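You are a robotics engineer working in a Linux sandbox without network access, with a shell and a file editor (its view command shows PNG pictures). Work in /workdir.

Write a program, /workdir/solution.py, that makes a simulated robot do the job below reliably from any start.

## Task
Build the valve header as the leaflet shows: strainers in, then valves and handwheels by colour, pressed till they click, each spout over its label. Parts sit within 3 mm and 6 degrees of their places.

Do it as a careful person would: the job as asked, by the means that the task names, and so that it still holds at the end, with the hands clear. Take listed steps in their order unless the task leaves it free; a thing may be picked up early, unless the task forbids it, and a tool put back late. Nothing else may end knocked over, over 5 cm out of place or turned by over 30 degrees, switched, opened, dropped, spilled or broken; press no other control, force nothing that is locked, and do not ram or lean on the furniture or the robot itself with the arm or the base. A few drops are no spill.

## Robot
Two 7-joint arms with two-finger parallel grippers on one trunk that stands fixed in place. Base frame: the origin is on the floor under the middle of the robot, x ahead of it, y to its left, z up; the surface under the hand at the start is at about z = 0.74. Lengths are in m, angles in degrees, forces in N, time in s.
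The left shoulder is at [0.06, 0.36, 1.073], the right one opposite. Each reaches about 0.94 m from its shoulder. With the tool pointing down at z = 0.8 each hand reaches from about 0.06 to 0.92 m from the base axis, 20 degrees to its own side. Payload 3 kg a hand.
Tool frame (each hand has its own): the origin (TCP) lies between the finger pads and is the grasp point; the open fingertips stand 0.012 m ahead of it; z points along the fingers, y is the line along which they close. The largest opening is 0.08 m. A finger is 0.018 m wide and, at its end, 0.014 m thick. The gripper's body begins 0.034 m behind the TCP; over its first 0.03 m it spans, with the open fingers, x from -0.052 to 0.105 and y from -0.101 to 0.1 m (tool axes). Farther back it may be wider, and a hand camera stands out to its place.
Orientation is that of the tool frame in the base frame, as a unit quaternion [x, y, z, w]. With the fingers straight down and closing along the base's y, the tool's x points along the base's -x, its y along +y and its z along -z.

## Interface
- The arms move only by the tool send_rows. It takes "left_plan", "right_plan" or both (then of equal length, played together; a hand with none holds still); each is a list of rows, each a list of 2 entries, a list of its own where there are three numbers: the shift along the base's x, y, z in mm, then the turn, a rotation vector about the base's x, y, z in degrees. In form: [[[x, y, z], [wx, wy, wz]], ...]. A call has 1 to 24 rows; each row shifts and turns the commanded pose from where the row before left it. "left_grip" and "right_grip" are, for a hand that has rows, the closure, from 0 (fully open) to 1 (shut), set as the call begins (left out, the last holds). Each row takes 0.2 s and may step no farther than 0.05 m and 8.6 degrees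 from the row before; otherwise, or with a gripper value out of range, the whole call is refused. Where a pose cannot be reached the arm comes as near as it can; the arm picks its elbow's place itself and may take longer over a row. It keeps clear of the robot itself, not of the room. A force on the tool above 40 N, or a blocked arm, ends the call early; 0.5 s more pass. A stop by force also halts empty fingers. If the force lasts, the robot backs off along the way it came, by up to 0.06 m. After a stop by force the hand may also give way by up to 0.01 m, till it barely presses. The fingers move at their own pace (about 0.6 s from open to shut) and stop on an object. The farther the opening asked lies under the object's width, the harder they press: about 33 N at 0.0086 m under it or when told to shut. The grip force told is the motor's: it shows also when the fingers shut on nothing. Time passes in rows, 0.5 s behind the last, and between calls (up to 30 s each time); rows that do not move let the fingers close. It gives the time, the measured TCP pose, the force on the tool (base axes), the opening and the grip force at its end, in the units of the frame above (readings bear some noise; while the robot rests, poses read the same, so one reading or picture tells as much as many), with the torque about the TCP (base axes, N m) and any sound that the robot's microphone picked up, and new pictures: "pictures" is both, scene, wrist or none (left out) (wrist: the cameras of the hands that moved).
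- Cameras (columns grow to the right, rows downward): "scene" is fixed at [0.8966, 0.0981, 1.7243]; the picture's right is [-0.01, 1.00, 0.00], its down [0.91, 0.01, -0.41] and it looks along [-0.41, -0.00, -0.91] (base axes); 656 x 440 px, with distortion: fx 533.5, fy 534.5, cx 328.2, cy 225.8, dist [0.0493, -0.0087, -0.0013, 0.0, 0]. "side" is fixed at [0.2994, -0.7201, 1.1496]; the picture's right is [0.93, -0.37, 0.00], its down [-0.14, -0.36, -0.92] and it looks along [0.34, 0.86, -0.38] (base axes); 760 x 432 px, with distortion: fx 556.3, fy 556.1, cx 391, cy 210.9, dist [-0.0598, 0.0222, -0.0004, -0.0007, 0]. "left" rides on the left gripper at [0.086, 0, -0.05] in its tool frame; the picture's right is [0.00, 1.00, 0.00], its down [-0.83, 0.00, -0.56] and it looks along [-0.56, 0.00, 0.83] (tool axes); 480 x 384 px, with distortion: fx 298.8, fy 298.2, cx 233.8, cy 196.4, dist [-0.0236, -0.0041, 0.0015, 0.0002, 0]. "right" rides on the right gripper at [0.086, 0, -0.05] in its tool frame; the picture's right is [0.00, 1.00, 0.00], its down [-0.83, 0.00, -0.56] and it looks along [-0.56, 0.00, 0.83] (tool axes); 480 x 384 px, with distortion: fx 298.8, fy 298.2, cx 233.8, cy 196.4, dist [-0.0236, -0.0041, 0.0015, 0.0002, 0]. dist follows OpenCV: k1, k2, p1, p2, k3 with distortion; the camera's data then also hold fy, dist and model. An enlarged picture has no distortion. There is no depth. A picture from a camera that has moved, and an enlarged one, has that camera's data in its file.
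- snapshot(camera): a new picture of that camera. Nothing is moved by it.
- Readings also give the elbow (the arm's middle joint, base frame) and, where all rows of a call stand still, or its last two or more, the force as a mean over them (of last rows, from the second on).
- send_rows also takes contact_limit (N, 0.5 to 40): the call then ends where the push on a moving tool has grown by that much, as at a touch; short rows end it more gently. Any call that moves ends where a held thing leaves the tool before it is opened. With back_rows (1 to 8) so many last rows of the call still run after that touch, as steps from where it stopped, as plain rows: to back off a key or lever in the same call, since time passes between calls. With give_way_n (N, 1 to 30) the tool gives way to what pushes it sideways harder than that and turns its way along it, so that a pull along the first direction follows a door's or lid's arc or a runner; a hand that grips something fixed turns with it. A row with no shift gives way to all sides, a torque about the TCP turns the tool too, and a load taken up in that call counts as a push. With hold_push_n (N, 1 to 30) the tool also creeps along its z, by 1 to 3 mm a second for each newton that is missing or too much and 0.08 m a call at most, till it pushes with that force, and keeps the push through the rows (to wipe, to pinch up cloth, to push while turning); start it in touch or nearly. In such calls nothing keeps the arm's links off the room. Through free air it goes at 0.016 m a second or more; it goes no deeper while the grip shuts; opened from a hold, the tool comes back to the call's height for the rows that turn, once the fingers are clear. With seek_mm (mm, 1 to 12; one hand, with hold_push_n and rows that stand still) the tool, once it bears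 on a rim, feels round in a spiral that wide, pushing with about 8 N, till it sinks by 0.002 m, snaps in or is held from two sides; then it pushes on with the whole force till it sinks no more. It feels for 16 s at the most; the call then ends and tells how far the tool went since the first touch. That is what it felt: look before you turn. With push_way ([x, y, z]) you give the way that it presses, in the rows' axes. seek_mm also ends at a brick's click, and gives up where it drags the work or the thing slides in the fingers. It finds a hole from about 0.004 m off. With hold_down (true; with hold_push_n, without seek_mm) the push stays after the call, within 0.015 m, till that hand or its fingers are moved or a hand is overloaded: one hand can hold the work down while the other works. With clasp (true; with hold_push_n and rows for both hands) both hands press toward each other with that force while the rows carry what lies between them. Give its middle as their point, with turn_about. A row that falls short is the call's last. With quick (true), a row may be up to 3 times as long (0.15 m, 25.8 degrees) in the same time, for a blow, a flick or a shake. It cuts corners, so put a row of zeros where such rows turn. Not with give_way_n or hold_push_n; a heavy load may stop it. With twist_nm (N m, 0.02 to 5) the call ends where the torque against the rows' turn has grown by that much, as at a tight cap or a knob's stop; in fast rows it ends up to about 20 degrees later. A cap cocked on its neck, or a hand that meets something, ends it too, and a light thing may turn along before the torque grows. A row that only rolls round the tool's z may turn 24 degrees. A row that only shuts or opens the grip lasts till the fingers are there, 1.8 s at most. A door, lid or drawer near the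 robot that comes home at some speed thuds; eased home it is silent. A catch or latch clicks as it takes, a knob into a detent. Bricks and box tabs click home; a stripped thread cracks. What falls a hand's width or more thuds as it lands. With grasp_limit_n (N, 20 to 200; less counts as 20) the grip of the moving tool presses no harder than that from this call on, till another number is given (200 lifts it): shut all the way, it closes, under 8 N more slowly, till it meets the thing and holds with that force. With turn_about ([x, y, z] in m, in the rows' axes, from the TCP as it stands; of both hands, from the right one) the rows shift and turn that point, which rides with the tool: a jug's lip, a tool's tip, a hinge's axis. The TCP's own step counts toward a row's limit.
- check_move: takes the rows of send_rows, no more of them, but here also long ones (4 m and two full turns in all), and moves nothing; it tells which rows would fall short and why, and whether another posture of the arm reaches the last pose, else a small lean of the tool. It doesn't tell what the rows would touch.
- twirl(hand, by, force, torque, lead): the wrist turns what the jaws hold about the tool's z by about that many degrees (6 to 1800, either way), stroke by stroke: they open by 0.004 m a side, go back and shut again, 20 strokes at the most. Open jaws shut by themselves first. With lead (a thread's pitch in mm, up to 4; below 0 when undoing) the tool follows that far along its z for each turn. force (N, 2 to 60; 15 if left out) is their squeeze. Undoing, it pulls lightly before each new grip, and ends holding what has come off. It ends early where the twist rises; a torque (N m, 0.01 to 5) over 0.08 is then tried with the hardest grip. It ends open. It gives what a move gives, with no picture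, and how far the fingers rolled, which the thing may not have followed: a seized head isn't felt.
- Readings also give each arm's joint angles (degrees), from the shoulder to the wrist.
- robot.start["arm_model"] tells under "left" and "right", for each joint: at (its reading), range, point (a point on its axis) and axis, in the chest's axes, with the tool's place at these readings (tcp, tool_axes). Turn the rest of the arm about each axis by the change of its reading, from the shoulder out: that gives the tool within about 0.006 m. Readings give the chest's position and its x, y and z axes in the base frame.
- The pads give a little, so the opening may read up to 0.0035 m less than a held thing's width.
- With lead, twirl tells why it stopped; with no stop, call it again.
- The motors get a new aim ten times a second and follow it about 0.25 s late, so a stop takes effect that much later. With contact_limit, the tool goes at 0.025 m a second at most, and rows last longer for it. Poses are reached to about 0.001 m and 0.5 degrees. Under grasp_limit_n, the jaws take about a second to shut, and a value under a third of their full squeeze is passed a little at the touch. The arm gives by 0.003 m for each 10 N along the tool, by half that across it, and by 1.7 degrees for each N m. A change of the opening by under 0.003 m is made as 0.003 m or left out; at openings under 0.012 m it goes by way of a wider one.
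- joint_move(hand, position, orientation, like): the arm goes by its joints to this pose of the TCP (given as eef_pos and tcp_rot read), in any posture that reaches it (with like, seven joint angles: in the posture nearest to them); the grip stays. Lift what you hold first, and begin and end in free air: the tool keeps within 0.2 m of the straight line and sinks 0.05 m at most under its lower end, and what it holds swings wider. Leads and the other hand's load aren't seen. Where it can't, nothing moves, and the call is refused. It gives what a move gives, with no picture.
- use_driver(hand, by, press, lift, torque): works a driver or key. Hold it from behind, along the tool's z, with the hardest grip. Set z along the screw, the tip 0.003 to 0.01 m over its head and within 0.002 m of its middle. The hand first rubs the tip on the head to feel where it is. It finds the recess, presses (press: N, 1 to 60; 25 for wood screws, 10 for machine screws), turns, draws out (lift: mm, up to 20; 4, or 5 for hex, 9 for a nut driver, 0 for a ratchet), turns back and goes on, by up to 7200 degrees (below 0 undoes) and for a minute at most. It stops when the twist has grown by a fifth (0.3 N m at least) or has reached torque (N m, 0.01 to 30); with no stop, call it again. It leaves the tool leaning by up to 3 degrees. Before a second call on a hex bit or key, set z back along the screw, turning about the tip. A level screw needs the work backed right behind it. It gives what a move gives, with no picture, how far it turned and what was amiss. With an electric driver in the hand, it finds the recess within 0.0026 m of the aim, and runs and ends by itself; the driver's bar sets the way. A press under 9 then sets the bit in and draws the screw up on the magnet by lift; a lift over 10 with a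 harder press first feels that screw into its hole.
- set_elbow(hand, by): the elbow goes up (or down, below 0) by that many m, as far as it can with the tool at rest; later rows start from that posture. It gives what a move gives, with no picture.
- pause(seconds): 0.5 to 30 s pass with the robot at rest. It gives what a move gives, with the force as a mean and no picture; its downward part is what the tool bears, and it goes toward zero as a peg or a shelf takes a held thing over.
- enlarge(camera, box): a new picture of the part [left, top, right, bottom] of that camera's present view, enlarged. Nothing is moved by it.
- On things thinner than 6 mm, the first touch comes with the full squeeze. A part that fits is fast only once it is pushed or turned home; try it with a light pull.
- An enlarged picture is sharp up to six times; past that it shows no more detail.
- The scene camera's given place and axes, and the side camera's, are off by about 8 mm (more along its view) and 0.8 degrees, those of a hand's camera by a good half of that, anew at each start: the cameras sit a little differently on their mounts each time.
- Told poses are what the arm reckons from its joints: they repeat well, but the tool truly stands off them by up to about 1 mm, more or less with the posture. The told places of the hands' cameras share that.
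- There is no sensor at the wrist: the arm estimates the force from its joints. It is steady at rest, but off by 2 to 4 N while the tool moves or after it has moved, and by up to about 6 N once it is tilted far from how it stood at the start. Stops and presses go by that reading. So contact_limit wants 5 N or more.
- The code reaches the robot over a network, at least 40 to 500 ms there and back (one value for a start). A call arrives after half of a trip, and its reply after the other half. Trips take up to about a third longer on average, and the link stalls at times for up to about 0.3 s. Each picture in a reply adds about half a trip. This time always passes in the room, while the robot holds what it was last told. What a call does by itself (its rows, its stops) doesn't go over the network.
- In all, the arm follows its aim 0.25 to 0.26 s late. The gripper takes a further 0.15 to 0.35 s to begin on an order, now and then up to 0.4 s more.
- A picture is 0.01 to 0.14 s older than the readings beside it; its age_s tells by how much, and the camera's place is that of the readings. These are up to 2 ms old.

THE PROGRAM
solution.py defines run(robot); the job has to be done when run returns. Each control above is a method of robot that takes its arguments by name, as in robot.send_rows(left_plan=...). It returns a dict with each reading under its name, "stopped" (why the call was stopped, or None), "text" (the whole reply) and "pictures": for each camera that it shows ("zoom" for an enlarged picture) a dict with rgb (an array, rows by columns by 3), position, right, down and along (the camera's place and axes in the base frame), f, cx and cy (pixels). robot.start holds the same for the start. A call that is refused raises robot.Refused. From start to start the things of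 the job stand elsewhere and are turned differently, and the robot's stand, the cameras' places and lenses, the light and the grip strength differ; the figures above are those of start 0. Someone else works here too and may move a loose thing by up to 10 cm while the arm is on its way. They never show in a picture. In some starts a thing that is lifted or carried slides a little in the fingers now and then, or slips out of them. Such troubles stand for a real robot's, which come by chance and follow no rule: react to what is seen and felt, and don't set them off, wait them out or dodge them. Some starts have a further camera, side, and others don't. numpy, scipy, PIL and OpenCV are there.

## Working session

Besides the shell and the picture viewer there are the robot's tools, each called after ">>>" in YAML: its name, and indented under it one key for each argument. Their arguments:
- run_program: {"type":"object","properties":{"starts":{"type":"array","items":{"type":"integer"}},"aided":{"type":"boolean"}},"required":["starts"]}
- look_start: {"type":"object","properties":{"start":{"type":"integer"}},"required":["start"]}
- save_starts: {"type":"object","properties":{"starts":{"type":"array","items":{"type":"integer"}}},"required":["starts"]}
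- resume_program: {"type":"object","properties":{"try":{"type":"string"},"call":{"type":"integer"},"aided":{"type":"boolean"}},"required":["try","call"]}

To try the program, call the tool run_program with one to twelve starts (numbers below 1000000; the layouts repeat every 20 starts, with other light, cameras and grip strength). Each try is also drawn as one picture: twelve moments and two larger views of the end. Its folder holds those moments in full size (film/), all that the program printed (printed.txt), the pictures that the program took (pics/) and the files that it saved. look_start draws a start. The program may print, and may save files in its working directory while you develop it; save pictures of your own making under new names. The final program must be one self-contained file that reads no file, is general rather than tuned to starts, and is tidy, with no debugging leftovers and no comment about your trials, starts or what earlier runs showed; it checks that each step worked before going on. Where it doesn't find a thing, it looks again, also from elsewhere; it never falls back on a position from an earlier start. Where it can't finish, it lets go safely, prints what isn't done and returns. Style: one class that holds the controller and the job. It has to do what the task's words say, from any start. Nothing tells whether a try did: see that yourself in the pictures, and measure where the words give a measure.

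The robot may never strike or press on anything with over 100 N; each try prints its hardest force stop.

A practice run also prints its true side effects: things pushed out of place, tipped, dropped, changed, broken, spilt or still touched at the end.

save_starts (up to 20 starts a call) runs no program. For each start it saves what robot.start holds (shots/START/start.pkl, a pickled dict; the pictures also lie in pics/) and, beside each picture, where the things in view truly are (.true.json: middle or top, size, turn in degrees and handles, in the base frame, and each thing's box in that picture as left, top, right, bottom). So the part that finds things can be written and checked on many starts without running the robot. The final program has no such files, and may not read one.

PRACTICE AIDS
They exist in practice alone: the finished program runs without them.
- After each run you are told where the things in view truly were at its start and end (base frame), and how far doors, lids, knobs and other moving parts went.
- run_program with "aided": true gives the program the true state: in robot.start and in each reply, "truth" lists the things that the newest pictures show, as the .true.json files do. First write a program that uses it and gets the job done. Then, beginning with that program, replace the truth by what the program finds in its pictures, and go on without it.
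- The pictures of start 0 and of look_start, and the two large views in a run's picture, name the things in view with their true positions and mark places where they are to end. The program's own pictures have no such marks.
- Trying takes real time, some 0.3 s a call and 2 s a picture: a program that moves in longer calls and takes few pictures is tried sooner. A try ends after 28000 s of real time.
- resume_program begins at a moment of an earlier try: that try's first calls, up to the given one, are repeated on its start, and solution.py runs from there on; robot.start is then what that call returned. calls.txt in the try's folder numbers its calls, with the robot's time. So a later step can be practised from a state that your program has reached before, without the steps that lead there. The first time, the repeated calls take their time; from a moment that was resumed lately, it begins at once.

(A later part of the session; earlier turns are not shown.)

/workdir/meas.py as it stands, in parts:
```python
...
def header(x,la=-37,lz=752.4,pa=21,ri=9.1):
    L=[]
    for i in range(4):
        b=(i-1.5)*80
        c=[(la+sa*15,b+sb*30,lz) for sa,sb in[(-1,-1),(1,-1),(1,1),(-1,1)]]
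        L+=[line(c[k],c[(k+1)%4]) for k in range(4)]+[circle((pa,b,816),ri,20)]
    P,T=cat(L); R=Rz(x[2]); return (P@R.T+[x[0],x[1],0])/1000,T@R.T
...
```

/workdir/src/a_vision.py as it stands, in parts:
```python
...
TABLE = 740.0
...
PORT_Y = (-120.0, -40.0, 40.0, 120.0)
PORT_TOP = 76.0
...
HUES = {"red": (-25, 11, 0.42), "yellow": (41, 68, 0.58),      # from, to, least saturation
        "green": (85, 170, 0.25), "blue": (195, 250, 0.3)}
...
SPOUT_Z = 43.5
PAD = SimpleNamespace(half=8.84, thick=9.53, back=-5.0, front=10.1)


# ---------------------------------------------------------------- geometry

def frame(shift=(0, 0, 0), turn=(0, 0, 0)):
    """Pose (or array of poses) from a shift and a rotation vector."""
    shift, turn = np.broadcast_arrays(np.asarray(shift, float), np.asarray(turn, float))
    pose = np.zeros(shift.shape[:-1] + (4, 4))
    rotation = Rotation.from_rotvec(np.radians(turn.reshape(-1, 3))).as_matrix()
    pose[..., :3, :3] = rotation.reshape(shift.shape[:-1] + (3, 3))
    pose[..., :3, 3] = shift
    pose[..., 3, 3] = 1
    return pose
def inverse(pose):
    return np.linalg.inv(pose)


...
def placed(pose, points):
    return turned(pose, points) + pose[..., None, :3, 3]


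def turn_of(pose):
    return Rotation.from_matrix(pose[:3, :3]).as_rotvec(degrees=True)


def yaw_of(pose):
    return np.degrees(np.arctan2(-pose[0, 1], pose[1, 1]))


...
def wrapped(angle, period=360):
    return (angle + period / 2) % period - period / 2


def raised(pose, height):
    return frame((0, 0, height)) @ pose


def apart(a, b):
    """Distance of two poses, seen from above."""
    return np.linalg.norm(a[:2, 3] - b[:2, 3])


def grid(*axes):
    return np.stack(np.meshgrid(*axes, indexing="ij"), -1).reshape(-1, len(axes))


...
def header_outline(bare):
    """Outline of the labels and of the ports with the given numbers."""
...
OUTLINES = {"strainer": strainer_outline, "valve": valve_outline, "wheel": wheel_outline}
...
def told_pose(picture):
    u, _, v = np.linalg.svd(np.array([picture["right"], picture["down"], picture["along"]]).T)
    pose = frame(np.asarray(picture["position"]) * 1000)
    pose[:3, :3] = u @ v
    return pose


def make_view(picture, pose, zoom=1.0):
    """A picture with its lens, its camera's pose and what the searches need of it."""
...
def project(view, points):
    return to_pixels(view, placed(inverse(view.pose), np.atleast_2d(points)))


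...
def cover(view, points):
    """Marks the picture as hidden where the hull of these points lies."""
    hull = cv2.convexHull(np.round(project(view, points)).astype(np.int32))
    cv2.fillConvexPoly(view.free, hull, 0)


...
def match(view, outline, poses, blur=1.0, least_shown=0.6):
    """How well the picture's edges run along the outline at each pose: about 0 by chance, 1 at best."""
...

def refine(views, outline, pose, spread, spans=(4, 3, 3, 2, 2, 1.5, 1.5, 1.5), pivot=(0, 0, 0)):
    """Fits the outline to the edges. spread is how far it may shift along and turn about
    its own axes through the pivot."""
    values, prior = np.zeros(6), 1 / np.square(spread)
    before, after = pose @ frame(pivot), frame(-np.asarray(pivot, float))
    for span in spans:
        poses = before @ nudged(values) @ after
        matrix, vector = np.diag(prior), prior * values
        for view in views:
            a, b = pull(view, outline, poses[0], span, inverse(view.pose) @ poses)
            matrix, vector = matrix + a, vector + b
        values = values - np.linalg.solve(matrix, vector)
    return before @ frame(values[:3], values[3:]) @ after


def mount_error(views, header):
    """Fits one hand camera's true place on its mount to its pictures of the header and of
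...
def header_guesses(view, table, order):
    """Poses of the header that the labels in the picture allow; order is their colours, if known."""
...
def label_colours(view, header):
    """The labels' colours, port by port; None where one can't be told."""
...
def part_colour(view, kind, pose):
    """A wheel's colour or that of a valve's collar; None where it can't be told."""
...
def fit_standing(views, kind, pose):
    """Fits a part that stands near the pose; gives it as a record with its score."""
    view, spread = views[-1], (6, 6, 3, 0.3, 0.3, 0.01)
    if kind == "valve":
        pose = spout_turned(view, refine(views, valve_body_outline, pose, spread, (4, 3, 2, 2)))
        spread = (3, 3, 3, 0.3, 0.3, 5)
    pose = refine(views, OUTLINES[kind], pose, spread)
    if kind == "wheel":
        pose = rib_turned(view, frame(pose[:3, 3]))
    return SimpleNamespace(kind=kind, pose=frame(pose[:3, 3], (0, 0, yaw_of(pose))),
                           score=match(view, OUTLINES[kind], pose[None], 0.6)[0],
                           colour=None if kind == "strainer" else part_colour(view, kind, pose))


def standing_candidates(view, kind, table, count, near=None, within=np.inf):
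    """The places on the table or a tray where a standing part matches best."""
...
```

View /workdir/tmp/a.jpg

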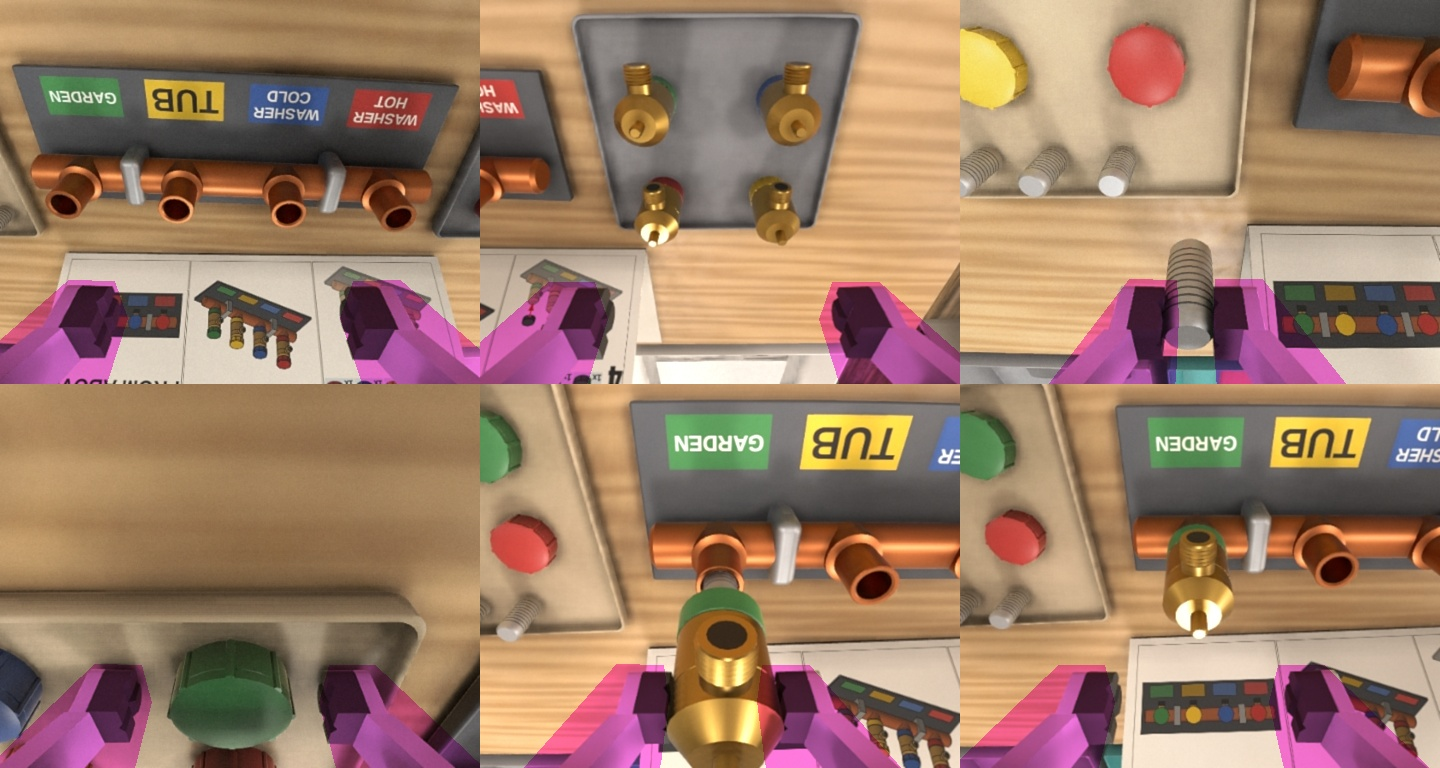

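```bash
cd /workdir && python3 - <<'E'
s=open('src/a_vision.py').read()
s=s.replace('''def refine(views, outline, pose, spread, spans=(4, 3, 3, 2, 2, 1.5, 1.5, 1.5), pivot=(0, 0, 0)):
    """Fits the outline to the edges. spread is how far it may shift along and turn about
    its own axes through the pivot."""
    values, prior = np.zeros(6), 1 / np.square(spread)
    before, after = pose @ frame(pivot), frame(-np.asarray(pivot, float))
''','''def refine(views, outline, pose, spread, spans=(4, 3, 3, 2, 2, 1.5, 1.5, 1.5), pivot=None):
    """Fits the outline to the edges. spread is how far it may shift along and turn about
    the axes of the pivot, which is its own pose unless another is given."""
    values, prior = np.zeros(6), 1 / np.square(spread)
    before = pose if pivot is None else pivot
    after = inverse(before) @ pose
''')
s=s.replace('''PAD = SimpleNamespace(half=8.84, thick=9.53, back=-5.0, front=10.1)
''','''PAD = SimpleNamespace(half=8.84, thick=9.53, back=-5.0, front=10.1)
FINGERTIP = 12.0
SHOULDERS = {"left": (60.0, 360.0), "right": (60.0, -360.0)}
EASY_REACH, FULL_REACH = 770.0, 805.0

# grip: the TCP's height over the foot; width: the opening that a good grip reads;
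# rim and seat: the foot's height over the table where it starts to go in and where it is home.
PARTS = {
    "strainer": SimpleNamespace(radius=8.5, height=38.0, grip=35.5, width=16.3, opening=32.0, rim=76.0, seat=50.0),
    "valve": SimpleNamespace(radius=18.25, height=71.4, grip=45.0, width=36.0, opening=60.0, rim=88.0, seat=50.5),
    "wheel": SimpleNamespace(radius=19.5, height=17.0, grip=14.5, width=38.0, opening=60.0, rim=122.0, seat=110.0),
}
''')
open('src/a_vision.py','w').write(s)
E
cat > src/b_job.py <<'E'


def fit_header(view, pose, bare):
    """Fits the header near the pose; gives the fit and its score."""
    outline = header_outline(bare)
    pose = refine([view], outline, pose, (8, 8, 3, 0.15, 0.15, 3), (6, 5, 4, 3, 2, 2, 1.5, 1.5))
    return pose, match(view, outline, pose[None], 0.6, 0.25)[0]


def fit_held(views, kind, pose):
    """Fits a part between the fingers, which may have slid or swung there; gives the fit and its score."""
    view, tool = views[-1], views[-1].tool
    x, z, swing = grid(np.arange(-9, 9.1, 1.5), np.arange(-9, 19, 1.5), np.arange(-20, 21, 4)).T
    poses = tool @ frame(np.c_[x, 0 * x, z], np.outer(swing, (0, 1, 0))) @ inverse(tool) @ pose
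    scores = match(views[0], OUTLINES[kind], poses, 1.5)
    spread = (4, 0.7, 4, 0.7, 5, 5 if kind == "valve" else 0.01)
    fits = [refine(views[:1], OUTLINES[kind], start, spread, pivot=tool)
            for start in [pose, *poses[np.argsort(-scores)[:3]]]]
    pose = fits[match(view, OUTLINES[kind], np.array(fits), 1.0).argmax()]
    pose = refine(views[-1:], OUTLINES[kind], pose, spread, (3, 2, 2, 1.5, 1.5, 1.5), tool)
    return pose, match(view, OUTLINES[kind], pose[None], 0.6)[0]


# ---------------------------------------------------------------- the hand among the things

def pointing_down(position, yaw=0.0):
    """The tool with its fingers down and, at yaw 0, its camera on the robot's side."""
    return frame(position, (0, 0, yaw)) @ frame(turn=(0, 180, 0))


def path(start, end, step):
    """Poses from one to the other that begin and end gently, no farther apart than step."""
    shift, turn = end[:3, 3] - start[:3, 3], turn_of(end @ inverse(start))
    count = int(np.ceil(1.5 * max(np.linalg.norm(shift) / step, np.linalg.norm(turn) / 8))) + 1
    share = np.linspace(0, 1, count + 1)[1:, None]
    share = share * share * (3 - 2 * share)
    poses = frame(turn=share * turn) @ start
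    poses[:, :3, 3] = start[:3, 3] + share * shift
    return list(poses)


def finger_corners(opening, side):
    pad = grid((-10, 10), (opening / 2 - 1, opening / 2 + 13), (-8, FINGERTIP + 1))
    root = grid((-13, 13), (opening / 2 + 2, opening / 2 + 26), (-30,))
    return np.vstack([pad, root]) * (1, side, 1)


def hull_points(kind):
    """Points around a part, in its frame."""
    angle, z = grid(np.radians(np.arange(0, 360, 20)), (-1, PARTS[kind].height)).T
    return np.c_[(PARTS[kind].radius + 1.5) * np.c_[np.cos(angle), np.sin(angle)], z]


def clearance(tool, opening, obstacles):
    """Least gap between a hand that comes down to this pose and the obstacles (x, y, top, radius)."""
    boxes = [((-10, opening / 2, -FINGERTIP), (10, opening / 2 + 14)), ((-12, opening / 2, 10), (12, opening / 2 + 24)),
             ((-52, 0, 34), (130, 104))]
    obstacles = np.asarray(obstacles, float).reshape(-1, 4)
    x, y, z = placed(inverse(tool), obstacles[:, :3]).T
    least = np.inf
    for (x0, y0, bottom), (x1, y1) in boxes:
        beside = np.hypot(x - np.clip(x, x0, x1), np.abs(y) - np.clip(np.abs(y), y0, y1)) - obstacles[:, 3]
        least = np.maximum(beside, 3 * (z + bottom)).min(initial=least)
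    return least


# ---------------------------------------------------------------- the job

class HeaderJob:
    """Drives the two hands and keeps what is known of the things on the table.

    A step that goes wrong raises RuntimeError; the part is then looked for and tried again.
    """

    def __init__(self, robot):
        self.robot = robot
        self.hands = [SimpleNamespace(name=name, correction=np.eye(4), held=None, parked=False) for name in SHOULDERS]
        self.read(robot.start)
        for hand in self.hands:
            hand.aim = hand.tool
            hand.mount = inverse(hand.tool) @ told_pose(robot.start["pictures"][hand.name])
        self.table = TABLE
        self.header = None
        self.colours = None
        self.loose = []
        self.mounted = {}

    # ------------------------------------------------------------ moving

    def read(self, reply):
        for hand in self.hands:
            if f"{hand.name}_eef_pos" in reply:
                hand.tool = frame(np.asarray(reply[f"{hand.name}_eef_pos"]) * 1000)
                hand.tool[:3, :3] = Rotation.from_quat(reply[f"{hand.name}_tcp_rot"]).as_matrix()
                hand.force = np.asarray(reply[f"{hand.name}_contact_force"], float)
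                hand.width = reply[f"{hand.name}_grip_width"] * 1000
        return reply

    def send(self, hand, poses, opening=None, **options):
        """Plays rows through the poses; gives the last reply. Rows count from the commanded pose, hand.aim."""
        if opening is not None:
            options[f"{hand.name}_grip"] = float(np.clip(1 - opening / 80, 0, 1))
        hand.parked = False
        for first in range(0, len(poses), 24):
            batch = poses[first:first + 24]
            rows = [[(b[:3, 3] - a[:3, 3]).tolist(), turn_of(b @ inverse(a)).tolist()]
                    for a, b in zip([hand.aim] + batch, batch)]
            reply = self.read(self.robot.send_rows(**{f"{hand.name}_plan": rows}, **options))
            hand.aim = hand.tool if reply["stopped"] else batch[-1]
            if hand.held and opening is None and hand.width < PARTS[hand.held.kind].width - 6:
                kind, hand.held = hand.held.kind, None
                raise RuntimeError(f"the {kind} slipped out of the {hand.name} hand")
            if reply["stopped"]:
                break
        return reply

    def glide(self, hand, *poses, step=30.0, **options):
        """Moves through free air by way of the poses."""
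        rows = [row for a, b in zip((hand.aim,) + poses, poses) for row in path(a, b, step)]
        reply = self.send(hand, rows + [poses[-1]], **options)
        error = hand.tool[:3, 3] - poses[-1][:3, 3]
        if reply["stopped"] or np.linalg.norm(error) > 6:
            hand.aim = hand.tool
            raise RuntimeError(f"the {hand.name} hand did not get where it was sent: {reply['stopped']}")
        hand.aim = frame(hand.aim[:3, 3] + 0.3 * error) @ frame(turn=0.3 * turn_of(hand.tool @ inverse(hand.aim))) \
            @ frame(-hand.aim[:3, 3]) @ hand.aim

    def grip(self, hand, opening):
        self.send(hand, [hand.aim], opening=opening)

    def safe_height(self, hand):
        """The TCP's height at which the hand and its load pass over everything."""
        hang = PARTS[hand.held.kind].grip + 5 if hand.held else FINGERTIP
        return max(top for _, _, top, _ in self.obstacles()) + hang + 18

    def travel(self, hand, pose, **options):
        """Goes to the pose over the things, the other hand having made room."""
        for other in self.hands:
            if other is not hand:
                self.park(other)
        self.cross(hand, pose, **options)

    def cross(self, hand, pose, **options):
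        ways = [pose]
        if apart(hand.aim, pose) > 15 or abs(wrapped(yaw_of(hand.aim) - yaw_of(pose))) > 10:
            height = self.safe_height(hand)
            ways = [raised(end, height - end[2, 3]) for end in (hand.aim, pose) if end[2, 3] < height - 1] + ways
        self.glide(hand, *ways, **options)

    def park(self, hand):
        if not hand.parked:
            self.cross(hand, pointing_down((450, 1.2 * SHOULDERS[hand.name][1], self.table + 280)), step=45)
            hand.parked = True

    def reach(self, hand, pose):
        return np.linalg.norm(pose[:2, 3] - SHOULDERS[hand.name])

    def within_reach(self, hand, pose, reach):
        """The pose, drawn in toward the shoulder where it lies too far off."""
        inward = (SHOULDERS[hand.name] - pose[:2, 3]) * max(1 - reach / self.reach(hand, pose), 0)
        return frame((*inward, 0)) @ pose

    # ------------------------------------------------------------ looking

    def view_of(self, hand, picture, zoom=1.0):
        told = told_pose(picture)
        view = make_view(picture, told @ hand.correction, zoom)
        view.tool, view.opening = told @ inverse(hand.mount), hand.width
        return view

    def look(self, hand):
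        return self.view_of(hand, self.robot.snapshot(camera=hand.name)["pictures"][hand.name])

    def look_closer(self, hand, view, points):
        """An enlarged picture of the part of the view that shows the points."""
        pixels = np.clip(project(view, points), 0, view.size)
        low, high = pixels.min(0) - 8, pixels.max(0) + 8
        zoom = float(np.clip((view.size / (high - low)).min(), 1.5, 4))
        half = view.size / zoom / 2
        middle = np.clip((low + high) / 2, half, view.size - half)
        box = [int(value) for value in (*(middle - half), *(middle + half))]
        return self.view_of(hand, self.robot.enlarge(camera=hand.name, box=box)["pictures"]["zoom"], zoom)

    def past_hand(self, hand, view):
        """The view with the fingers and what they hold marked as hiding it."""
        view = SimpleNamespace(**{**vars(view), "free": view.free.copy()})
        for side in (-1, 1):
            cover(view, placed(view.tool, finger_corners(view.opening, side)))
        if hand.held:
            cover(view, placed(view.tool @ hand.held.grasp, hull_points(hand.held.kind)))
        return view

    def port(self, number, height=0.0):
        """Upright pose over a port, turned as the header is."""
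        return frame((self.header @ frame((0, PORT_Y[number], height)))[:3, 3], (0, 0, yaw_of(self.header)))

    def spot_header(self, view):
        """Brings the header's pose up to date, if the view shows it."""
        bare = [port for port in range(4) if ("valve", port) not in self.mounted]
        if self.header is not None:
            pose, score = fit_header(view, self.header, bare)
            if score > 0.5 and self.labels_agree(view, pose):
                self.header = pose
                return True
        fits = [fit_header(view, guess, bare) for guess in header_guesses(view, self.table, self.colours)]
        fits = [(pose, score) for pose, score in fits if score > 0.45 and self.labels_agree(view, pose)]
        if fits:
            self.header = max(fits, key=lambda fit: match(view, header_outline(bare), fit[0][None], 0.6, 1.0)[0])[0]
        return bool(fits)

    def labels_agree(self, view, header):
        seen = label_colours(view, header)
        if self.colours is None:
            return sum(colour is not None for colour in seen) >= 2
        return any(seen) and all(colour in (None, known) for colour, known in zip(seen, self.colours))

    def find_header(self):
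        """Looks for the header from high over the table."""
        for x, y in grid((500, 600, 400), (0, 200, -200)):
            hand = self.hands[int(y <= 0)]
            self.travel(hand, pointing_down((x, y, self.table + 310)))
            if self.spot_header(self.past_hand(hand, self.look(hand))):
                return
        raise RuntimeError("the header is not to be seen")

    def calibrate(self, hand):
        """Finds how the hand's camera sits on its mount, from three pictures of the header,
        and reads the labels."""
        for _ in range(3):
            middle = self.within_reach(hand, raised(self.header @ frame((-40, 0, 0)), 175), 690)
            views, headers = [], []
            for x, y, z, yaw in ((-30, -50, 15, 12), (-30, 50, 15, -12), (30, 0, -15, 0)):
                self.travel(hand, pointing_down(middle[:3, 3] + (x, y, z), yaw_of(self.header) + yaw), opening=80)
                views.append(self.look(hand))
                if self.spot_header(self.past_hand(hand, views[-1])):
                    headers.append(self.header)
            if len(headers) == len(views) and max(apart(pose, self.header) for pose in headers) < 8:
                change, self.header = mount_error(views, self.header)
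                hand.correction = hand.correction @ change
                self.table = self.header[2, 3]
                readings = zip(*(label_colours(view, self.header) for view in views))
                colours = [max(HUES, key=reading.count) if any(reading) else None for reading in readings]
                if set(colours) == set(HUES):
                    self.colours = colours
                if self.colours:
                    return
            self.find_header()
        raise RuntimeError("the header's labels could not be read")

    # ------------------------------------------------------------ the loose parts

    def obstacles(self, but=None):
        """What stands on the table, as upright cylinders: x, y, top, radius."""
        if self.header is None:
            return [(0, 0, self.table + 200, 0)]
        things = [(part.pose, PARTS[part.kind].height, PARTS[part.kind].radius)
                  for part in self.loose if part is not but and part.score > 0.5]
        things += [(self.header @ frame((0, y, 0)), 56, 18) for y in range(-160, 161, 20)]
        things += [(self.port(port), PORT_TOP, 13) for port in range(4)]
        things += [(self.port(port), PARTS[kind].seat + PARTS[kind].height, PARTS[kind].radius) for kind, port in self.mounted]
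        return [(*pose[:2, 3], pose[2, 3] + height, radius) for pose, height, radius in things]

    def leaflet(self):
        """The room kept for the leaflet, which leans back behind the header."""
        x, y = self.header[:2, 3]
        return [(x + 100 + 0.45 * z, y + dy, self.table + z, 12) for dy, z in grid(range(-250, 251, 20), range(20, 200, 30))]

    def on_open_table(self, pose):
        x, y = (inverse(self.header) @ pose)[:2, 3]
        behind = pose[0, 3] - self.header[0, 3] > 130 and abs(y) < 230
        return not behind and not (-45 < x < 40 and abs(y) < 175)

    def note_parts(self, view, kind, count, near=None, within=np.inf):
        """Looks for standing parts of one kind and notes them; gives them, the best first."""
        found = []
        for part in sorted(standing_candidates(view, kind, self.table, count, near, within), key=lambda p: -p.score):
            if part.score > 0.4 and self.on_open_table(part.pose) and all(apart(part.pose, p.pose) > 15 for p in found):
                found.append(part)
        self.loose = [old for old in self.loose
                      if old.kind != kind or all(apart(old.pose, new.pose) > 15 for new in found)] + found
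        return found

    def lookouts(self, kind):
        """Places to search from, the likeliest first: beside the header, then all around it."""
        side = 1 if kind == "valve" else -1
        first = (20, side * 305, 165) if kind == "strainer" else (-20, side * 305, 185)
        rest = [(x, side * y, 175) for x in (0, -130) for y in (300, 180, 420, 60, -60, -180, -300, -420)]
        for x, y, z in [first] + rest:
            pose = pointing_down(self.header[:3, 3] + (x, y, z))
            hand = min(self.hands, key=lambda hand: self.reach(hand, pose))
            yield hand, self.within_reach(hand, pose, EASY_REACH)

    def find(self, kind, colour, port):
        """A loose part of that kind and colour, searched for if none is known."""
        lookouts = self.lookouts(kind)
        while True:
            parts = [part for part in self.loose if part.kind == kind and part.colour in (colour, None)]
            if parts:
                return min(parts, key=lambda p: (p.colour != colour, -min(p.score, 0.6), apart(p.pose, self.port(port))))
            hand, pose = next(lookouts, (None, None))
            if hand is None:
                raise RuntimeError(f"no {kind} for port {port + 1} is to be seen")
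            self.travel(hand, pose)
            view = self.past_hand(hand, self.look(hand))
            for each in PARTS:
                self.note_parts(view, each, 8)

    def grasp_pose(self, hand, part):
        """Where the hand takes a standing part with the most room and the least turn."""
        shape, turn = PARTS[part.kind], yaw_of(part.pose)
        obstacles = self.obstacles(but=part) + self.leaflet()

        def cost(yaw):
            tool = pointing_down(part.pose[:3, 3] + (0, 0, shape.grip), yaw)
            askew = {"strainer": 0, "valve": wrapped(yaw - turn, 180), "wheel": wrapped(yaw - turn, 45)}[part.kind]
            crowded = max(8 - clearance(tool, shape.opening, obstacles), 0)
            return crowded + 0.01 * abs(yaw) + 0.1 * abs(askew) + 100 * (abs(askew) > 25), tool

        return min((cost(yaw) for yaw in np.arange(-90, 90.1, 1.5)), key=lambda option: option[0])[1]

    def look_again(self, hand, part, within):
        """The part as it stands now, which may not be where it was."""
        view = self.past_hand(hand, self.look(hand))
        self.loose = [other for other in self.loose if other is not part]
        seen = fit_standing([view], part.kind, part.pose)
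        if seen.score > 0.55 and seen.colour in (part.colour, None) and apart(seen.pose, part.pose) < 6:
            self.loose.append(seen)
        else:
            found = [other for other in self.note_parts(view, part.kind, 6, part.pose, within)
                     if other.score > 0.5 and (other.colour == part.colour or part.colour is None)]
            if not found:
                raise RuntimeError(f"the {part.kind} is not where it was")
            seen = min(found, key=lambda other: apart(other.pose, part.pose))
        seen.colour = seen.colour or part.colour
        return seen

    def pick(self, hand, part, colour):
        """Comes down on a standing part in stages, looking again at each, and lifts it."""
        shape = PARTS[part.kind]
        above = shape.height + FINGERTIP + 7 - shape.grip
        hover = self.table + 115 - part.pose[2, 3] - shape.grip
        stage = 0
        for _ in range(8):
            grasp = self.grasp_pose(hand, part)
            if stage == 0:
                self.travel(hand, raised(grasp, max(hover, above + 12)), opening=shape.opening)
            else:
                self.glide(hand, raised(grasp, above), contact_limit=6)
            before, part = part, self.look_again(hand, part, 130)
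            if part.colour not in (colour, None):
                raise RuntimeError(f"that {part.kind} is {part.colour}")
            stage = stage + 1 if apart(part.pose, before.pose) < (12, 4)[stage] else 0
            if stage == 2:
                break
        else:
            raise RuntimeError(f"the {part.kind} could not be pinned down")
        grasp = pointing_down(part.pose[:3, 3] + (0, 0, shape.grip), yaw_of(grasp))
        self.glide(hand, raised(grasp, above - 3), grasp, contact_limit=6)
        self.grip(hand, 0)
        if abs(hand.width - shape.width) > 3:
            raise RuntimeError(f"the fingers did not close on the {part.kind}")
        self.loose.remove(part)
        part.grasp, hand.held = inverse(hand.tool) @ part.pose, part
        part.grasp[1, 3] = 0
        try:
            self.glide(hand, raised(hand.aim, self.safe_height(hand) - hand.aim[2, 3]), step=12)
        except RuntimeError:
            self.loose.append(part)
            raise

    def check_hold(self, hand):
        """Measures how the part lies in the fingers; gives the view, for what lies beyond it."""
        part, view = hand.held, self.look(hand)
        close = self.look_closer(hand, view, placed(view.tool @ part.grasp, hull_points(part.kind)))
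        pose, score = fit_held([view, close], part.kind, view.tool @ part.grasp)
        if score < 0.35:
            raise RuntimeError(f"the {part.kind} can't be made out in the fingers")
        part.grasp = inverse(view.tool) @ pose
        if part.kind != "strainer":
            part.colour = part_colour(close, part.kind, pose) or part.colour
        return self.past_hand(hand, view)

    def tool_for(self, hand, place):
        """The tool's pose that brings the held part upright to the place, turned with it where that counts."""
        part = hand.held
        upright = pointing_down((0, 0, 0)) @ part.grasp
        turn = {"strainer": 0, "valve": yaw_of(upright), "wheel": wrapped(yaw_of(upright), 45)}[part.kind]
        return place @ frame(turn=(0, 0, yaw_of(upright) - turn)) @ inverse(part.grasp)

    def release(self, hand, rise):
        kind, hand.held = hand.held.kind, None
        self.grip(hand, PARTS[kind].opening)
        self.glide(hand, raised(hand.aim, rise), step=15)

    def put_down(self, hand):
        """Stands the held part on the free table before the header, where both hands reach it."""
        part = hand.held
        spots = [frame((self.header[0, 3] - back, self.header[1, 3] / 2 + y, self.table))
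                 for back, y in grid((165, 200), (0, 50, -50, 100, -100))]
        obstacles = self.obstacles()
        spot = max(spots, key=lambda spot: min(
            clearance(pointing_down(spot[:3, 3] + (0, 0, 14)), 60, obstacles), 15,
            *(np.hypot(*(spot[:2, 3] - (x, y))) - 45 for x, y, _, _ in obstacles)))
        yaw = yaw_of(self.tool_for(hand, spot))
        spot = spot @ frame(turn=(0, 0, np.clip(yaw, -90, 90) - yaw))
        self.travel(hand, raised(self.tool_for(hand, spot), 45))
        self.check_hold(hand)
        tool = self.tool_for(hand, spot)
        self.glide(hand, raised(tool, 5), contact_limit=6)
        self.send(hand, path(hand.aim, raised(tool, -4), 1.5), contact_limit=5)
        part.pose = frame((*(hand.tool @ part.grasp)[:2, 3], self.table), (0, 0, yaw_of(hand.tool @ part.grasp)))
        self.loose.append(part)
        self.release(hand, 60)

    # ------------------------------------------------------------ mounting

    def seat_pose(self, view, kind, port):
        """Where the part is to end; a wheel follows its valve's stem."""
        if kind != "wheel":
            return self.port(port, PARTS[kind].seat)
        valve, score = self.fit_mounted([view], "valve", port)
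        return valve @ frame((0, 0, PARTS[kind].seat - PARTS["valve"].seat))

    def fit_mounted(self, views, kind, port):
        pose = self.header @ self.mounted.get((kind, port), frame((0, PORT_Y[port], PARTS[kind].seat)))
        pose = refine(views, OUTLINES[kind], pose, (1, 1, 2, 2, 2, 4 if kind == "valve" else 0.01))
        return pose, match(views[-1], OUTLINES[kind], pose[None], 0.6)[0]

    def line_up(self, hand, port):
        """Brings the held part just over its place; gives the tool's pose with the part home."""
        kind, colour = hand.held.kind, self.colours[port]
        shape = PARTS[kind]
        over = shape.rim - shape.seat + 5
        self.travel(hand, raised(self.tool_for(hand, self.port(port, shape.seat)), over + 30))
        for attempt in range(6):
            view = self.check_hold(hand)
            if kind != "strainer" and hand.held.colour != colour:
                raise RuntimeError(f"the {kind} in the hand is not {colour}")
            if not self.spot_header(view):
                raise RuntimeError("the header is not where it was")
            home = self.tool_for(hand, self.seat_pose(view, kind, port))
            error = inverse(view.tool) @ raised(home, over)
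            if np.linalg.norm(error[:3, 3]) < 2.5 and np.linalg.norm(turn_of(error)) < 2:
                return home
            if apart(view.tool, home) > 8:
                self.travel(hand, raised(home, over + 30))
            else:
                self.glide(hand, raised(home, over), contact_limit=6)
        raise RuntimeError(f"the {kind} could not be lined up")

    def feed(self, hand, home, stop, most):
        """Pushes the part down its line in short steps, till it clicks, stands stop mm over home or
        takes the force most. The arm yields sideways under load, which each step makes good.
        Gives whether it clicked."""
        rest, shoulder = hand.force[2], np.array(SHOULDERS[hand.name])
        inward = (shoulder - home[:2, 3]) / self.reach(hand, home)
        offset, turn = np.zeros(2), np.zeros(3)
        for _ in range(80):
            push, height = hand.force[2] - rest, hand.tool[2, 3] - home[2, 3]
            if push > most or height < stop + 0.5:
                return False
            step = min(3.0 if push < 6 else 1.5, height - stop)
            aim = frame(turn=turn) @ home
            aim[:3, 3] = (*(home[:2, 3] + offset + inward * 0.08 * max(push - 2, 0)), hand.aim[2, 3] - step)
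            reply = self.send(hand, path(hand.aim, aim, 2.5))
            if reply.get("heard"):
                return True
            if reply["stopped"]:
                return False
            offset = np.clip(offset + 0.4 * (home[:2, 3] - hand.tool[:2, 3]), -4, 4)
            turn = np.clip(turn + 0.3 * turn_of(home @ inverse(hand.tool)), -1.5, 1.5)
        return False

    def mount(self, hand, port):
        kind = hand.held.kind
        home = self.line_up(hand, port)
        if kind == "strainer":
            stop = max(self.port(port, PORT_TOP)[2, 3] + FINGERTIP + 1.5 - home[2, 3], 0.5)
            self.feed(hand, home, stop, 8)
            done = hand.tool[2, 3] - home[2, 3] < stop + 2
        else:
            done = self.feed(hand, home, -6, 35)
        self.send(hand, path(hand.aim, raised(home, hand.tool[2, 3] - home[2, 3]), 2.5))
        if not done:
            self.glide(hand, raised(home, PARTS[kind].rim - PARTS[kind].seat + 8), step=5)
            raise RuntimeError(f"the {kind} did not go home")
        self.mounted[kind, port] = frame((0, PORT_Y[port], PARTS[kind].seat))
        self.release(hand, 45)
        self.check_seat(hand, kind, port)

    def check_seat(self, hand, kind, port):
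        view = self.past_hand(hand, self.look(hand))
        self.spot_header(view)
        close = self.look_closer(hand, view, placed(self.header @ self.mounted[kind, port], hull_points(kind)))
        pose, score = self.fit_mounted([view, close], kind, port)
        self.mounted[kind, port] = inverse(self.header) @ pose

    def carrier(self, part, port):
        """The hand that is to take the part: one that reaches both it and its port, if there is one."""
        def cost(hand):
            to_part, to_port = self.reach(hand, part.pose), self.reach(hand, self.port(port))
            return to_part > FULL_REACH, not self.serves(hand, port), max(to_part, to_port)
        return min(self.hands, key=cost)

    def serves(self, hand, port):
        nearest = min(self.reach(each, self.port(port)) for each in self.hands)
        return self.reach(hand, self.port(port)) <= max(EASY_REACH, nearest)

    def install(self, kind, port):
        colour = None if kind == "strainer" else self.colours[port]
        for _ in range(12):
            hand = next((hand for hand in self.hands if hand.held), None)
            try:
                if hand is None:
                    part = self.find(kind, colour, port)
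                    hand = self.carrier(part, port)
                    self.pick(hand, part, colour)
                fits = hand.held.colour in (colour, None) and abs(yaw_of(self.tool_for(hand, frame()))) < 30
                if fits and self.serves(hand, port):
                    self.mount(hand, port)
                    return
                self.put_down(hand)
            except RuntimeError as trouble:
                print(f"{kind} {port + 1}: {trouble}")
                if hand:
                    self.back_off(hand)
        raise RuntimeError(f"the {kind} of port {port + 1} could not be fitted")

    def back_off(self, hand):
        if not hand.held:
            self.grip(hand, max(hand.width + 8, 32))
        self.send(hand, path(hand.aim, raised(hand.aim, max(self.safe_height(hand) - hand.aim[2, 3], 0)), 15))

    def run(self):
        steps = [(kind, port) for kind in PARTS for port in range(4)]
        try:
            if not any(self.spot_header(self.past_hand(hand, self.view_of(hand, self.robot.start["pictures"][hand.name])))
                       for hand in self.hands):
                self.find_header()
            for hand in self.hands:
                self.calibrate(hand)
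            for kind, port in steps:
                self.install(kind, port)
        except (RuntimeError, self.robot.Refused) as trouble:
            print(f"Stopped: {trouble}")
        for hand in self.hands:
            self.park(hand)
        missing = [f"{kind} {port + 1}" for kind, port in steps if (kind, port) not in self.mounted]
        print("Not done: " + ", ".join(missing) if missing else "The header is built.")


def run(robot):
    HeaderJob(robot).run()
E
cat > src/z_dev.py <<'E'


# ======== dev layer
import time as _time, traceback as _tb, pickle as _pk
np.set_printoptions(suppress=True, linewidth=200, precision=2)
_LOG = []
def _f(v, d=1): return ' '.join(f'{x:.{d}f}' for x in np.ravel(v))
def _p(T): return _f(T[:3, 3]) + ' r ' + _f(turn_of(T))
def _pt(T): return _f(T[:3, 3]) + ' r ' + _f(turn_of(T @ inverse(pointing_down((0, 0, 0)))))
_log = open('log.txt', 'w')
_N = [0]; _T = [0.0]
def L(*a): print(f'[{_N[0]} {_T[0]:.0f}s]', *a, file=_log, flush=True)
class _Robot:
    def __init__(s, r): s.r = r; s.start = r.start; s.Refused = r.Refused; s.truth = r.start.get('truth')
    def __getattr__(s, name):
        fn = getattr(s.r, name)
        def call(**kw):
            rep = fn(**kw); _N[0] += 1; _T[0] = rep.get('time', _T[0]) or _T[0]
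            if rep.get('truth'): s.truth = rep['truth']
            if name == 'send_rows':
                h = 'left' if 'left_plan' in kw else 'right'
                T = frame(np.asarray(rep[h + '_eef_pos']) * 1000); T[:3, :3] = Rotation.from_quat(rep[h + '_tcp_rot']).as_matrix()
                L('     ', h[0], len(kw[h + '_plan']), _pt(T), 'F', _f(rep[h + '_contact_force']), 'w', _f(rep[h + '_grip_width'] * 1000), rep.get('heard', ''), (rep['stopped'] or '')[:90])
            return rep
        return call
def _wrap(name, after=None, owner=None):
    owner = owner or HeaderJob
    fn = globals()[name] if owner == 'g' else getattr(owner, name)
    def w(*a, **k):
        if after is None: L(name, *[getattr(x, 'name', None) or (f'{x.kind} {x.colour} {x.score:.2f} {_p(x.pose)}' if hasattr(x, 'kind') else x) for x in a[1:]])
        r = fn(*a, **k)
        if after: after(r, *a)
        return r
    if owner == 'g': globals()[name] = w
    else: setattr(owner, name, w)
def _true(job, kind, pose):
    best = None
    for t in job.robot.truth or []:
        if {'strainer': 'mesh strainer', 'valve': 'push-fit valve', 'wheel': ' handwheel', 'header': 'copper header'}[kind] in t['name']:
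            c = np.array(t['centre']) * 1000; c[2] = t['foot_top_z'][0] * 1000
            c += frame(turn=(0, 0, t['yaw'] + 90))[:3, 0] * {'valve': 7.8, 'header': 20}.get(kind, 0)
            e = pose[:3, 3] - c
            if best is None or np.linalg.norm(e) < np.linalg.norm(best[0]): best = (e, t)
    return f"ERR {_f(best[0])} yaw {best[1]['yaw'] + 90:.0f} tilt {best[1]['tilt']} {best[1]['name'][:6]}" if best else ''
for _n in ('install', 'pick', 'mount', 'put_down', 'calibrate', 'find_header', 'back_off'): _wrap(_n)
_wrap('spot_header', lambda r, j, v: L('  header', r, _p(j.header) if r else '', _true(j, 'header', j.header) if r else ''))
_wrap('fit_header', lambda r, *a: L('    fit_header', f'{r[1]:.2f}'), 'g')
_wrap('mount_error', lambda r, *a: L('  MOUNT', _f(r[0][:3, 3], 2), _f(turn_of(r[0]), 2), 'header', _p(r[1])), 'g')
_wrap('note_parts', lambda r, j, v, kind, *a: [L('  note', p.kind, p.colour, f'{p.score:.2f}', _p(p.pose), _true(j, kind, p.pose)) for p in r])
_wrap('look_again', lambda p, j, *a: L('  AGAIN', p.kind, p.colour, f'{p.score:.2f}', _p(p.pose), _true(j, p.kind, p.pose)))
_wrap('fit_held', lambda r, views, kind, pose: L('  HELD', kind, f'{r[1]:.2f}', 'was', _p(pointing_down((0, 0, 0)) @ inverse(views[0].tool) @ pose), 'now', _p(pointing_down((0, 0, 0)) @ inverse(views[0].tool) @ r[0])), 'g')
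_wrap('fit_mounted', lambda r, j, views, kind, port: L('  MOUNTED', kind, port, f'{r[1]:.2f}', _p(inverse(j.port(port)) @ r[0]), _true(j, kind, r[0])))
_wrap('line_up', lambda r, j, h, port: L('  HOME', _pt(r)))
_print = print
def print(*a, **k):
    if 'file' not in k: L('PRINT', *a)
    _print(*a, **k)
def run(robot):
    t0 = _time.process_time()
    try: HeaderJob(_Robot(robot)).run()
    except Exception: L(_tb.format_exc()); raise
    print(f'calls {_N[0]} time {_T[0]:.0f} cpu {_time.process_time() - t0:.0f}')
E
cat > build.sh <<'E'
#!/bin/bash
cd /workdir
if [ "$1" = final ]; then cat src/a_vision.py src/b_job.py > solution.py; else cat src/a_vision.py src/b_job.py src/z_dev.py > solution.py; fi
python3 -m py_compile solution.py && wc -l solution.py
E
chmod +x build.sh; ./build.sh
```

```text
1119 solution.py
```

>>> run_program:
  starts: [0]
  aided: true

```text
start 0: the program crashed; ended at 41 s after 23 calls; force stops 0; side effects: strainer is still touched; picture: runs/007_start0/film.png
truly, at the start (base frame, m): copper header middle [0.608, 0.078, 0.778], turned -93.0 degrees; mesh strainer middle [0.681, -0.156, 0.764], turned -90.0 degrees; mesh strainer middle [0.681, -0.202, 0.764], turned -90.0 degrees; mesh strainer middle [0.681, -0.248, 0.764], turned -90.0 degrees; mesh strainer middle [0.681, -0.294, 0.764], turned -90.0 degrees; red push-fit valve middle [0.662, 0.335, 0.781], turned -90.0 degrees; red handwheel middle [0.623, -0.18, 0.753], turned -90.0 degrees; blue push-fit valve middle [0.572, 0.435, 0.781], turned -90.0 degrees; blue handwheel middle [0.557, -0.27, 0.753], turned -90.0 degrees; yellow push-fit valve middle [0.662, 0.435, 0.781], turned -90.0 degrees; yellow handwheel middle [0.623, -0.27, 0.753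], turned -90.0 degrees; green push-fit valve middle [0.572, 0.335, 0.781], turned -90.0 degrees; green handwheel middle [0.557, -0.18, 0.753], turned -90.0 degrees; handwheel tray middle [0.615, -0.225, 0.747], turned -90.0 degrees; valve tray middle [0.615, 0.385, 0.747], turned -90.0 degrees; header leaflet middle [0.839, 0.095, 0.873], turned -91.0 degrees
truly, at the end (base frame, m): copper header middle [0.608, 0.078, 0.778], turned -93.0 degrees; mesh strainer middle [0.681, -0.156, 0.764], turned -90.0 degrees; mesh strainer middle [0.681, -0.202, 0.764], turned -90.0 degrees; mesh strainer middle [0.681, -0.248, 0.764], turned -90.0 degrees; mesh strainer middle [0.681, -0.294, 0.764], turned -90.0 degrees; red push-fit valve middle [0.662, 0.335, 0.781], turned -90.0 degrees; red handwheel middle [0.623, -0.18, 0.753], turned -90.0 degrees; blue push-fit valve middle [0.572, 0.435, 0.781], turned -90.0 degrees; blue handwheel middle [0.557, -0.27, 0.753], turned -90.0 degrees; yellow push-fit valve middle [0.662, 0.435, 0.781], turned -90.0 degrees; yellow handwheel middle [0.623, -0.27, 0.753], turned -90.0 degrees; green push-fit valve middle [0.572, 0.335, 0.781], turned -90.0 degrees; green handwheel middle [0.557, -0.18, 0.753], turned -90.0 degrees; handwheel tray middle [0.615, -0.225, 0.747], turned -90.0 degrees; valve tray middle [0.615, 0.385, 0.747], turned -90.0 degrees; header leaflet middle [0.839, 0.095, 0.873], turned -91.0 degrees
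Traceback (most recent call last):
  File "solution.py", line 1117, in run
    try: HeaderJob(_Robot(robot)).run()
         ~~~~~~~~~~~~~~~~~~~~~~~~~~~~^^
  File "solution.py", line 1047, in run
    self.install(kind, port)
    ~~~~~~~~~~~~^^^^^^^^^^^^
  File "solution.py", line 1088, in w
    r = fn(*a, **k)
  File "solution.py", line 1021, in install
    self.pick(hand, part, colour)
    ~~~~~~~~~^^^^^^^^^^^^^^^^^^^^
  File "solution.py", line 1088, in w
    r = fn(*a, **k)
  File "solution.py", line 866, in pick
    self.loose.remove(part)
    ~~~~~~~~~~~~~~~~~^^^^^^
ValueError: The truth value of an array with more than one element is ambiguous. Use a.any() or a.all()
```

```bash
cd /workdir && cat runs/007_start0/log.txt | cut -c1-190 | head -90; wc -l src/*
```

```text
[0 0s]     fit_header 0.27
[0 0s]     fit_header 0.46
[0 0s]     fit_header 0.65
[0 0s]     fit_header 0.83
[0 0s]     fit_header 0.65
[0 0s]     fit_header 0.83
[0 0s]     fit_header 0.82
[0 0s]     fit_header 0.82
[0 0s]     fit_header 0.46
[0 0s]     fit_header 0.65
[0 0s]     fit_header 0.83
[0 0s]     fit_header 0.82
[0 0s]   header True 632.1 80.6 736.5 r -0.0 -0.0 -2.6 ERR 4.1 3.6 -3.5 yaw -3 tilt 0 copper
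[0 0s] calibrate left
[1 3s]       r 9 450.0 -431.5 1019.8 r 0.0 -0.1 0.0 F -0.3 0.8 -0.4 w 80.0  
[2 6s]       l 13 562.5 32.3 926.3 r 0.2 0.1 9.6 F -1.2 1.9 -1.8 w 80.0  
[3 6s]     fit_header 0.88
[3 6s]   header True 631.1 81.1 735.1 r -0.1 -0.0 -2.6 ERR 3.1 4.2 -4.9 yaw -3 tilt 0 copper
[4 8s]       l 8 561.9 132.7 926.5 r 0.1 0.1 -14.6 F 1.0 0.0 -0.8 w 80.0  
[5 8s]     fit_header 0.86
[5 8s]   header True 632.4 79.1 735.5 r -0.1 -0.0 -2.6 ERR 4.4 2.2 -4.5 yaw -3 tilt 0 copper
[6 10s]       l 7 621.7 82.2 896.6 r 0.0 0.1 -2.6 F -0.8 1.5 0.8 w 80.0  
[7 10s]     fit_header 0.90
[7 10s]   header True 631.9 80.0 735.1 r -0.2 0.0 -2.6 ERR 3.9 3.1 -4.9 yaw -3 tilt 0 copper
[7 10s]   MOUNT -3.72 -0.84 -6.25 0.09 0.09 0.30 header 627.3 77.0 739.7 r -0.1 0.0 -2.9
[7 10s] calibrate right
[8 15s]       l 16 450.1 432.3 1020.0 r -0.3 0.1 -0.2 F -1.4 0.3 1.6 w 80.0  
[9 20s]       r 24 555.2 21.4 931.3 r -0.2 -0.1 8.9 F 1.2 -0.9 2.8 w 80.0  
[10 22s]       r 3 556.6 29.3 930.2 r -0.2 -0.1 8.9 F 0.9 -1.7 -0.4 w 80.0  
[11 22s]     fit_header 0.86
[11 22s]   header True 630.0 77.7 736.3 r 0.1 0.0 -2.7 ERR 2.0 0.7 -3.7 yaw -3 tilt 0 copper
[12 24s]       r 7 556.9 129.4 929.3 r 0.0 0.0 -14.7 F 0.0 -0.3 -0.4 w 80.0  
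[13 24s]     fit_header 0.86
[13 24s]   header True 630.7 77.0 734.8 r 0.3 0.0 -2.6 ERR 2.7 0.0 -5.2 yaw -3 tilt 0 copper
[14 26s]       r 7 617.1 78.6 900.3 r -0.1 -0.2 -2.5 F -0.3 0.2 -0.4 w 80.0  
[15 26s]     fit_header 0.87
[15 26s]   header True 630.7 76.8 735.9 r 0.5 0.1 -2.5 ERR 2.7 -0.2 -4.1 yaw -3 tilt 0 copper
[15 26s]   MOUNT 3.48 -1.07 -4.78 -0.32 -0.61 -0.04 header 628.2 78.1 739.4 r 0.4 0.1 -2.6
[15 26s] install strainer 0
[16 31s]       r 18 648.2 -226.9 904.2 r 0.2 -0.1 -0.3 F 1.7 1.1 0.5 w 80.0  
[17 31s]   note strainer None 0.53 680.3 -201.6 745.8 r 0.0 0.0 -0.0 ERR -0.7 0.4 0.8 yaw 0 tilt 0 mesh s
[17 31s]   note strainer None 0.50 680.3 -293.3 745.7 r 0.0 0.0 0.0 ERR -0.7 0.7 0.7 yaw 0 tilt 0 mesh s
[17 31s]   note strainer None 0.49 680.2 -247.3 745.9 r 0.0 0.0 -0.0 ERR -0.8 0.7 0.9 yaw 0 tilt 0 mesh s
[17 31s]   note strainer None 0.49 681.2 -155.5 744.6 r 0.0 0.0 0.0 ERR 0.2 0.5 -0.4 yaw 0 tilt 0 mesh s
[17 31s]   note strainer None 0.45 564.7 -255.2 744.5 r 0.0 0.0 0.0 ERR -116.3 -7.2 -0.5 yaw 0 tilt 0 mesh s
[17 31s]   note wheel yellow 0.83 623.2 -269.6 745.0 r 0.0 0.0 0.0 ERR 0.2 0.4 -0.0 yaw 0 tilt 0 yellow
[17 31s]   note wheel red 0.78 623.2 -179.6 745.0 r 0.0 0.0 0.0 ERR 0.2 0.4 -0.0 yaw 0 tilt 0 red ha
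[17 31s]   note wheel blue 0.57 557.7 -271.0 739.8 r 0.0 0.0 0.0 ERR 0.7 -1.0 -5.2 yaw 0 tilt 0 blue h
[17 31s]   note wheel None 0.45 570.9 -108.9 738.3 r 0.0 0.0 -9.0 ERR 13.9 71.1 -6.7 yaw 0 tilt 0 green 
[17 31s]   note wheel green 0.43 559.9 -179.2 739.8 r 0.0 0.0 -11.0 ERR 2.9 0.8 -5.2 yaw 0 tilt 0 green 
[17 31s] pick right strainer None 0.53 680.3 -201.6 745.8 r 0.0 0.0 -0.0 None
[18 34s]       r 6 680.0 -202.0 854.4 r 0.2 0.0 0.1 F 0.5 -1.3 1.0 w 31.8  
[19 34s]   AGAIN strainer None 0.58 680.1 -201.7 745.9 r 0.0 0.0 -0.0 ERR -0.9 0.3 0.9 yaw 0 tilt 0 mesh s
[20 37s]       r 5 680.2 -201.5 802.9 r 0.2 0.0 0.1 F 0.6 -0.2 0.9 w 31.8  
[21 37s]   AGAIN strainer None 0.73 680.9 -201.6 744.9 r 0.0 0.0 0.0 ERR -0.1 0.4 -0.1 yaw 0 tilt 0 mesh s
[22 39s]       r 5 681.6 -201.3 780.7 r 0.2 0.0 0.1 F -0.2 -0.4 0.7 w 31.8  
[23 41s]       r 1 681.7 -201.8 780.9 r -0.1 0.0 0.1 F 1.2 -1.0 0.1 w 16.2  
[23 41s] Traceback (most recent call last):
  File "solution.py", line 1117, in run
    try: HeaderJob(_Robot(robot)).run()
         ~~~~~~~~~~~~~~~~~~~~~~~~~~~~^^
  File "solution.py", line 1047, in run
    self.install(kind, port)
    ~~~~~~~~~~~~^^^^^^^^^^^^
  File "solution.py", line 1088, in w
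    r = fn(*a, **k)
  File "solution.py", line 1021, in install
    self.pick(hand, part, colour)
    ~~~~~~~~~^^^^^^^^^^^^^^^^^^^^
  File "solution.py", line 1088, in w
    r = fn(*a, **k)
  File "solution.py", line 866, in pick
    self.loose.remove(part)
    ~~~~~~~~~~~~~~~~~^^^^^^
ValueError: The truth value of an array with more than one element is ambiguous. Use a.any() or a.all()

  504 src/a_vision.py
  553 src/b_job.py
   62 src/z_dev.py
 1119 total
```

```bash
cd /workdir && python3 - <<'E'
s=open('src/b_job.py').read()
s=s.replace("        self.loose.remove(part)\n","        self.forget(part)\n")
s=s.replace("        self.loose = [other for other in self.loose if other is not part]\n        seen =","        self.forget(part)\n        seen =")
s=s.replace('''    def lookouts(self, kind):''','''    def forget(self, part):
        self.loose = [other for other in self.loose if other is not part]

    def lookouts(self, kind):''')
s=s.replace("refine([view], outline, pose, (8, 8, 3, 0.15","refine([view], outline, levelled(pose), (8, 8, 3, 0.15")
s=s.replace("mount_error(views, self.header)","mount_error(views, levelled(self.header))")
open('src/b_job.py','w').write(s)
s=open('src/a_vision.py').read()
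s=s.replace('''def apart(a, b):''','''def levelled(pose):
    return frame(pose[:3, 3], (0, 0, yaw_of(pose)))


def apart(a, b):''')
s=s.replace("pose=frame(pose[:3, 3], (0, 0, yaw_of(pose))),","pose=levelled(pose),")
open('src/a_vision.py','w').write(s)
E
./build.sh
```

```text
1126 solution.py
```

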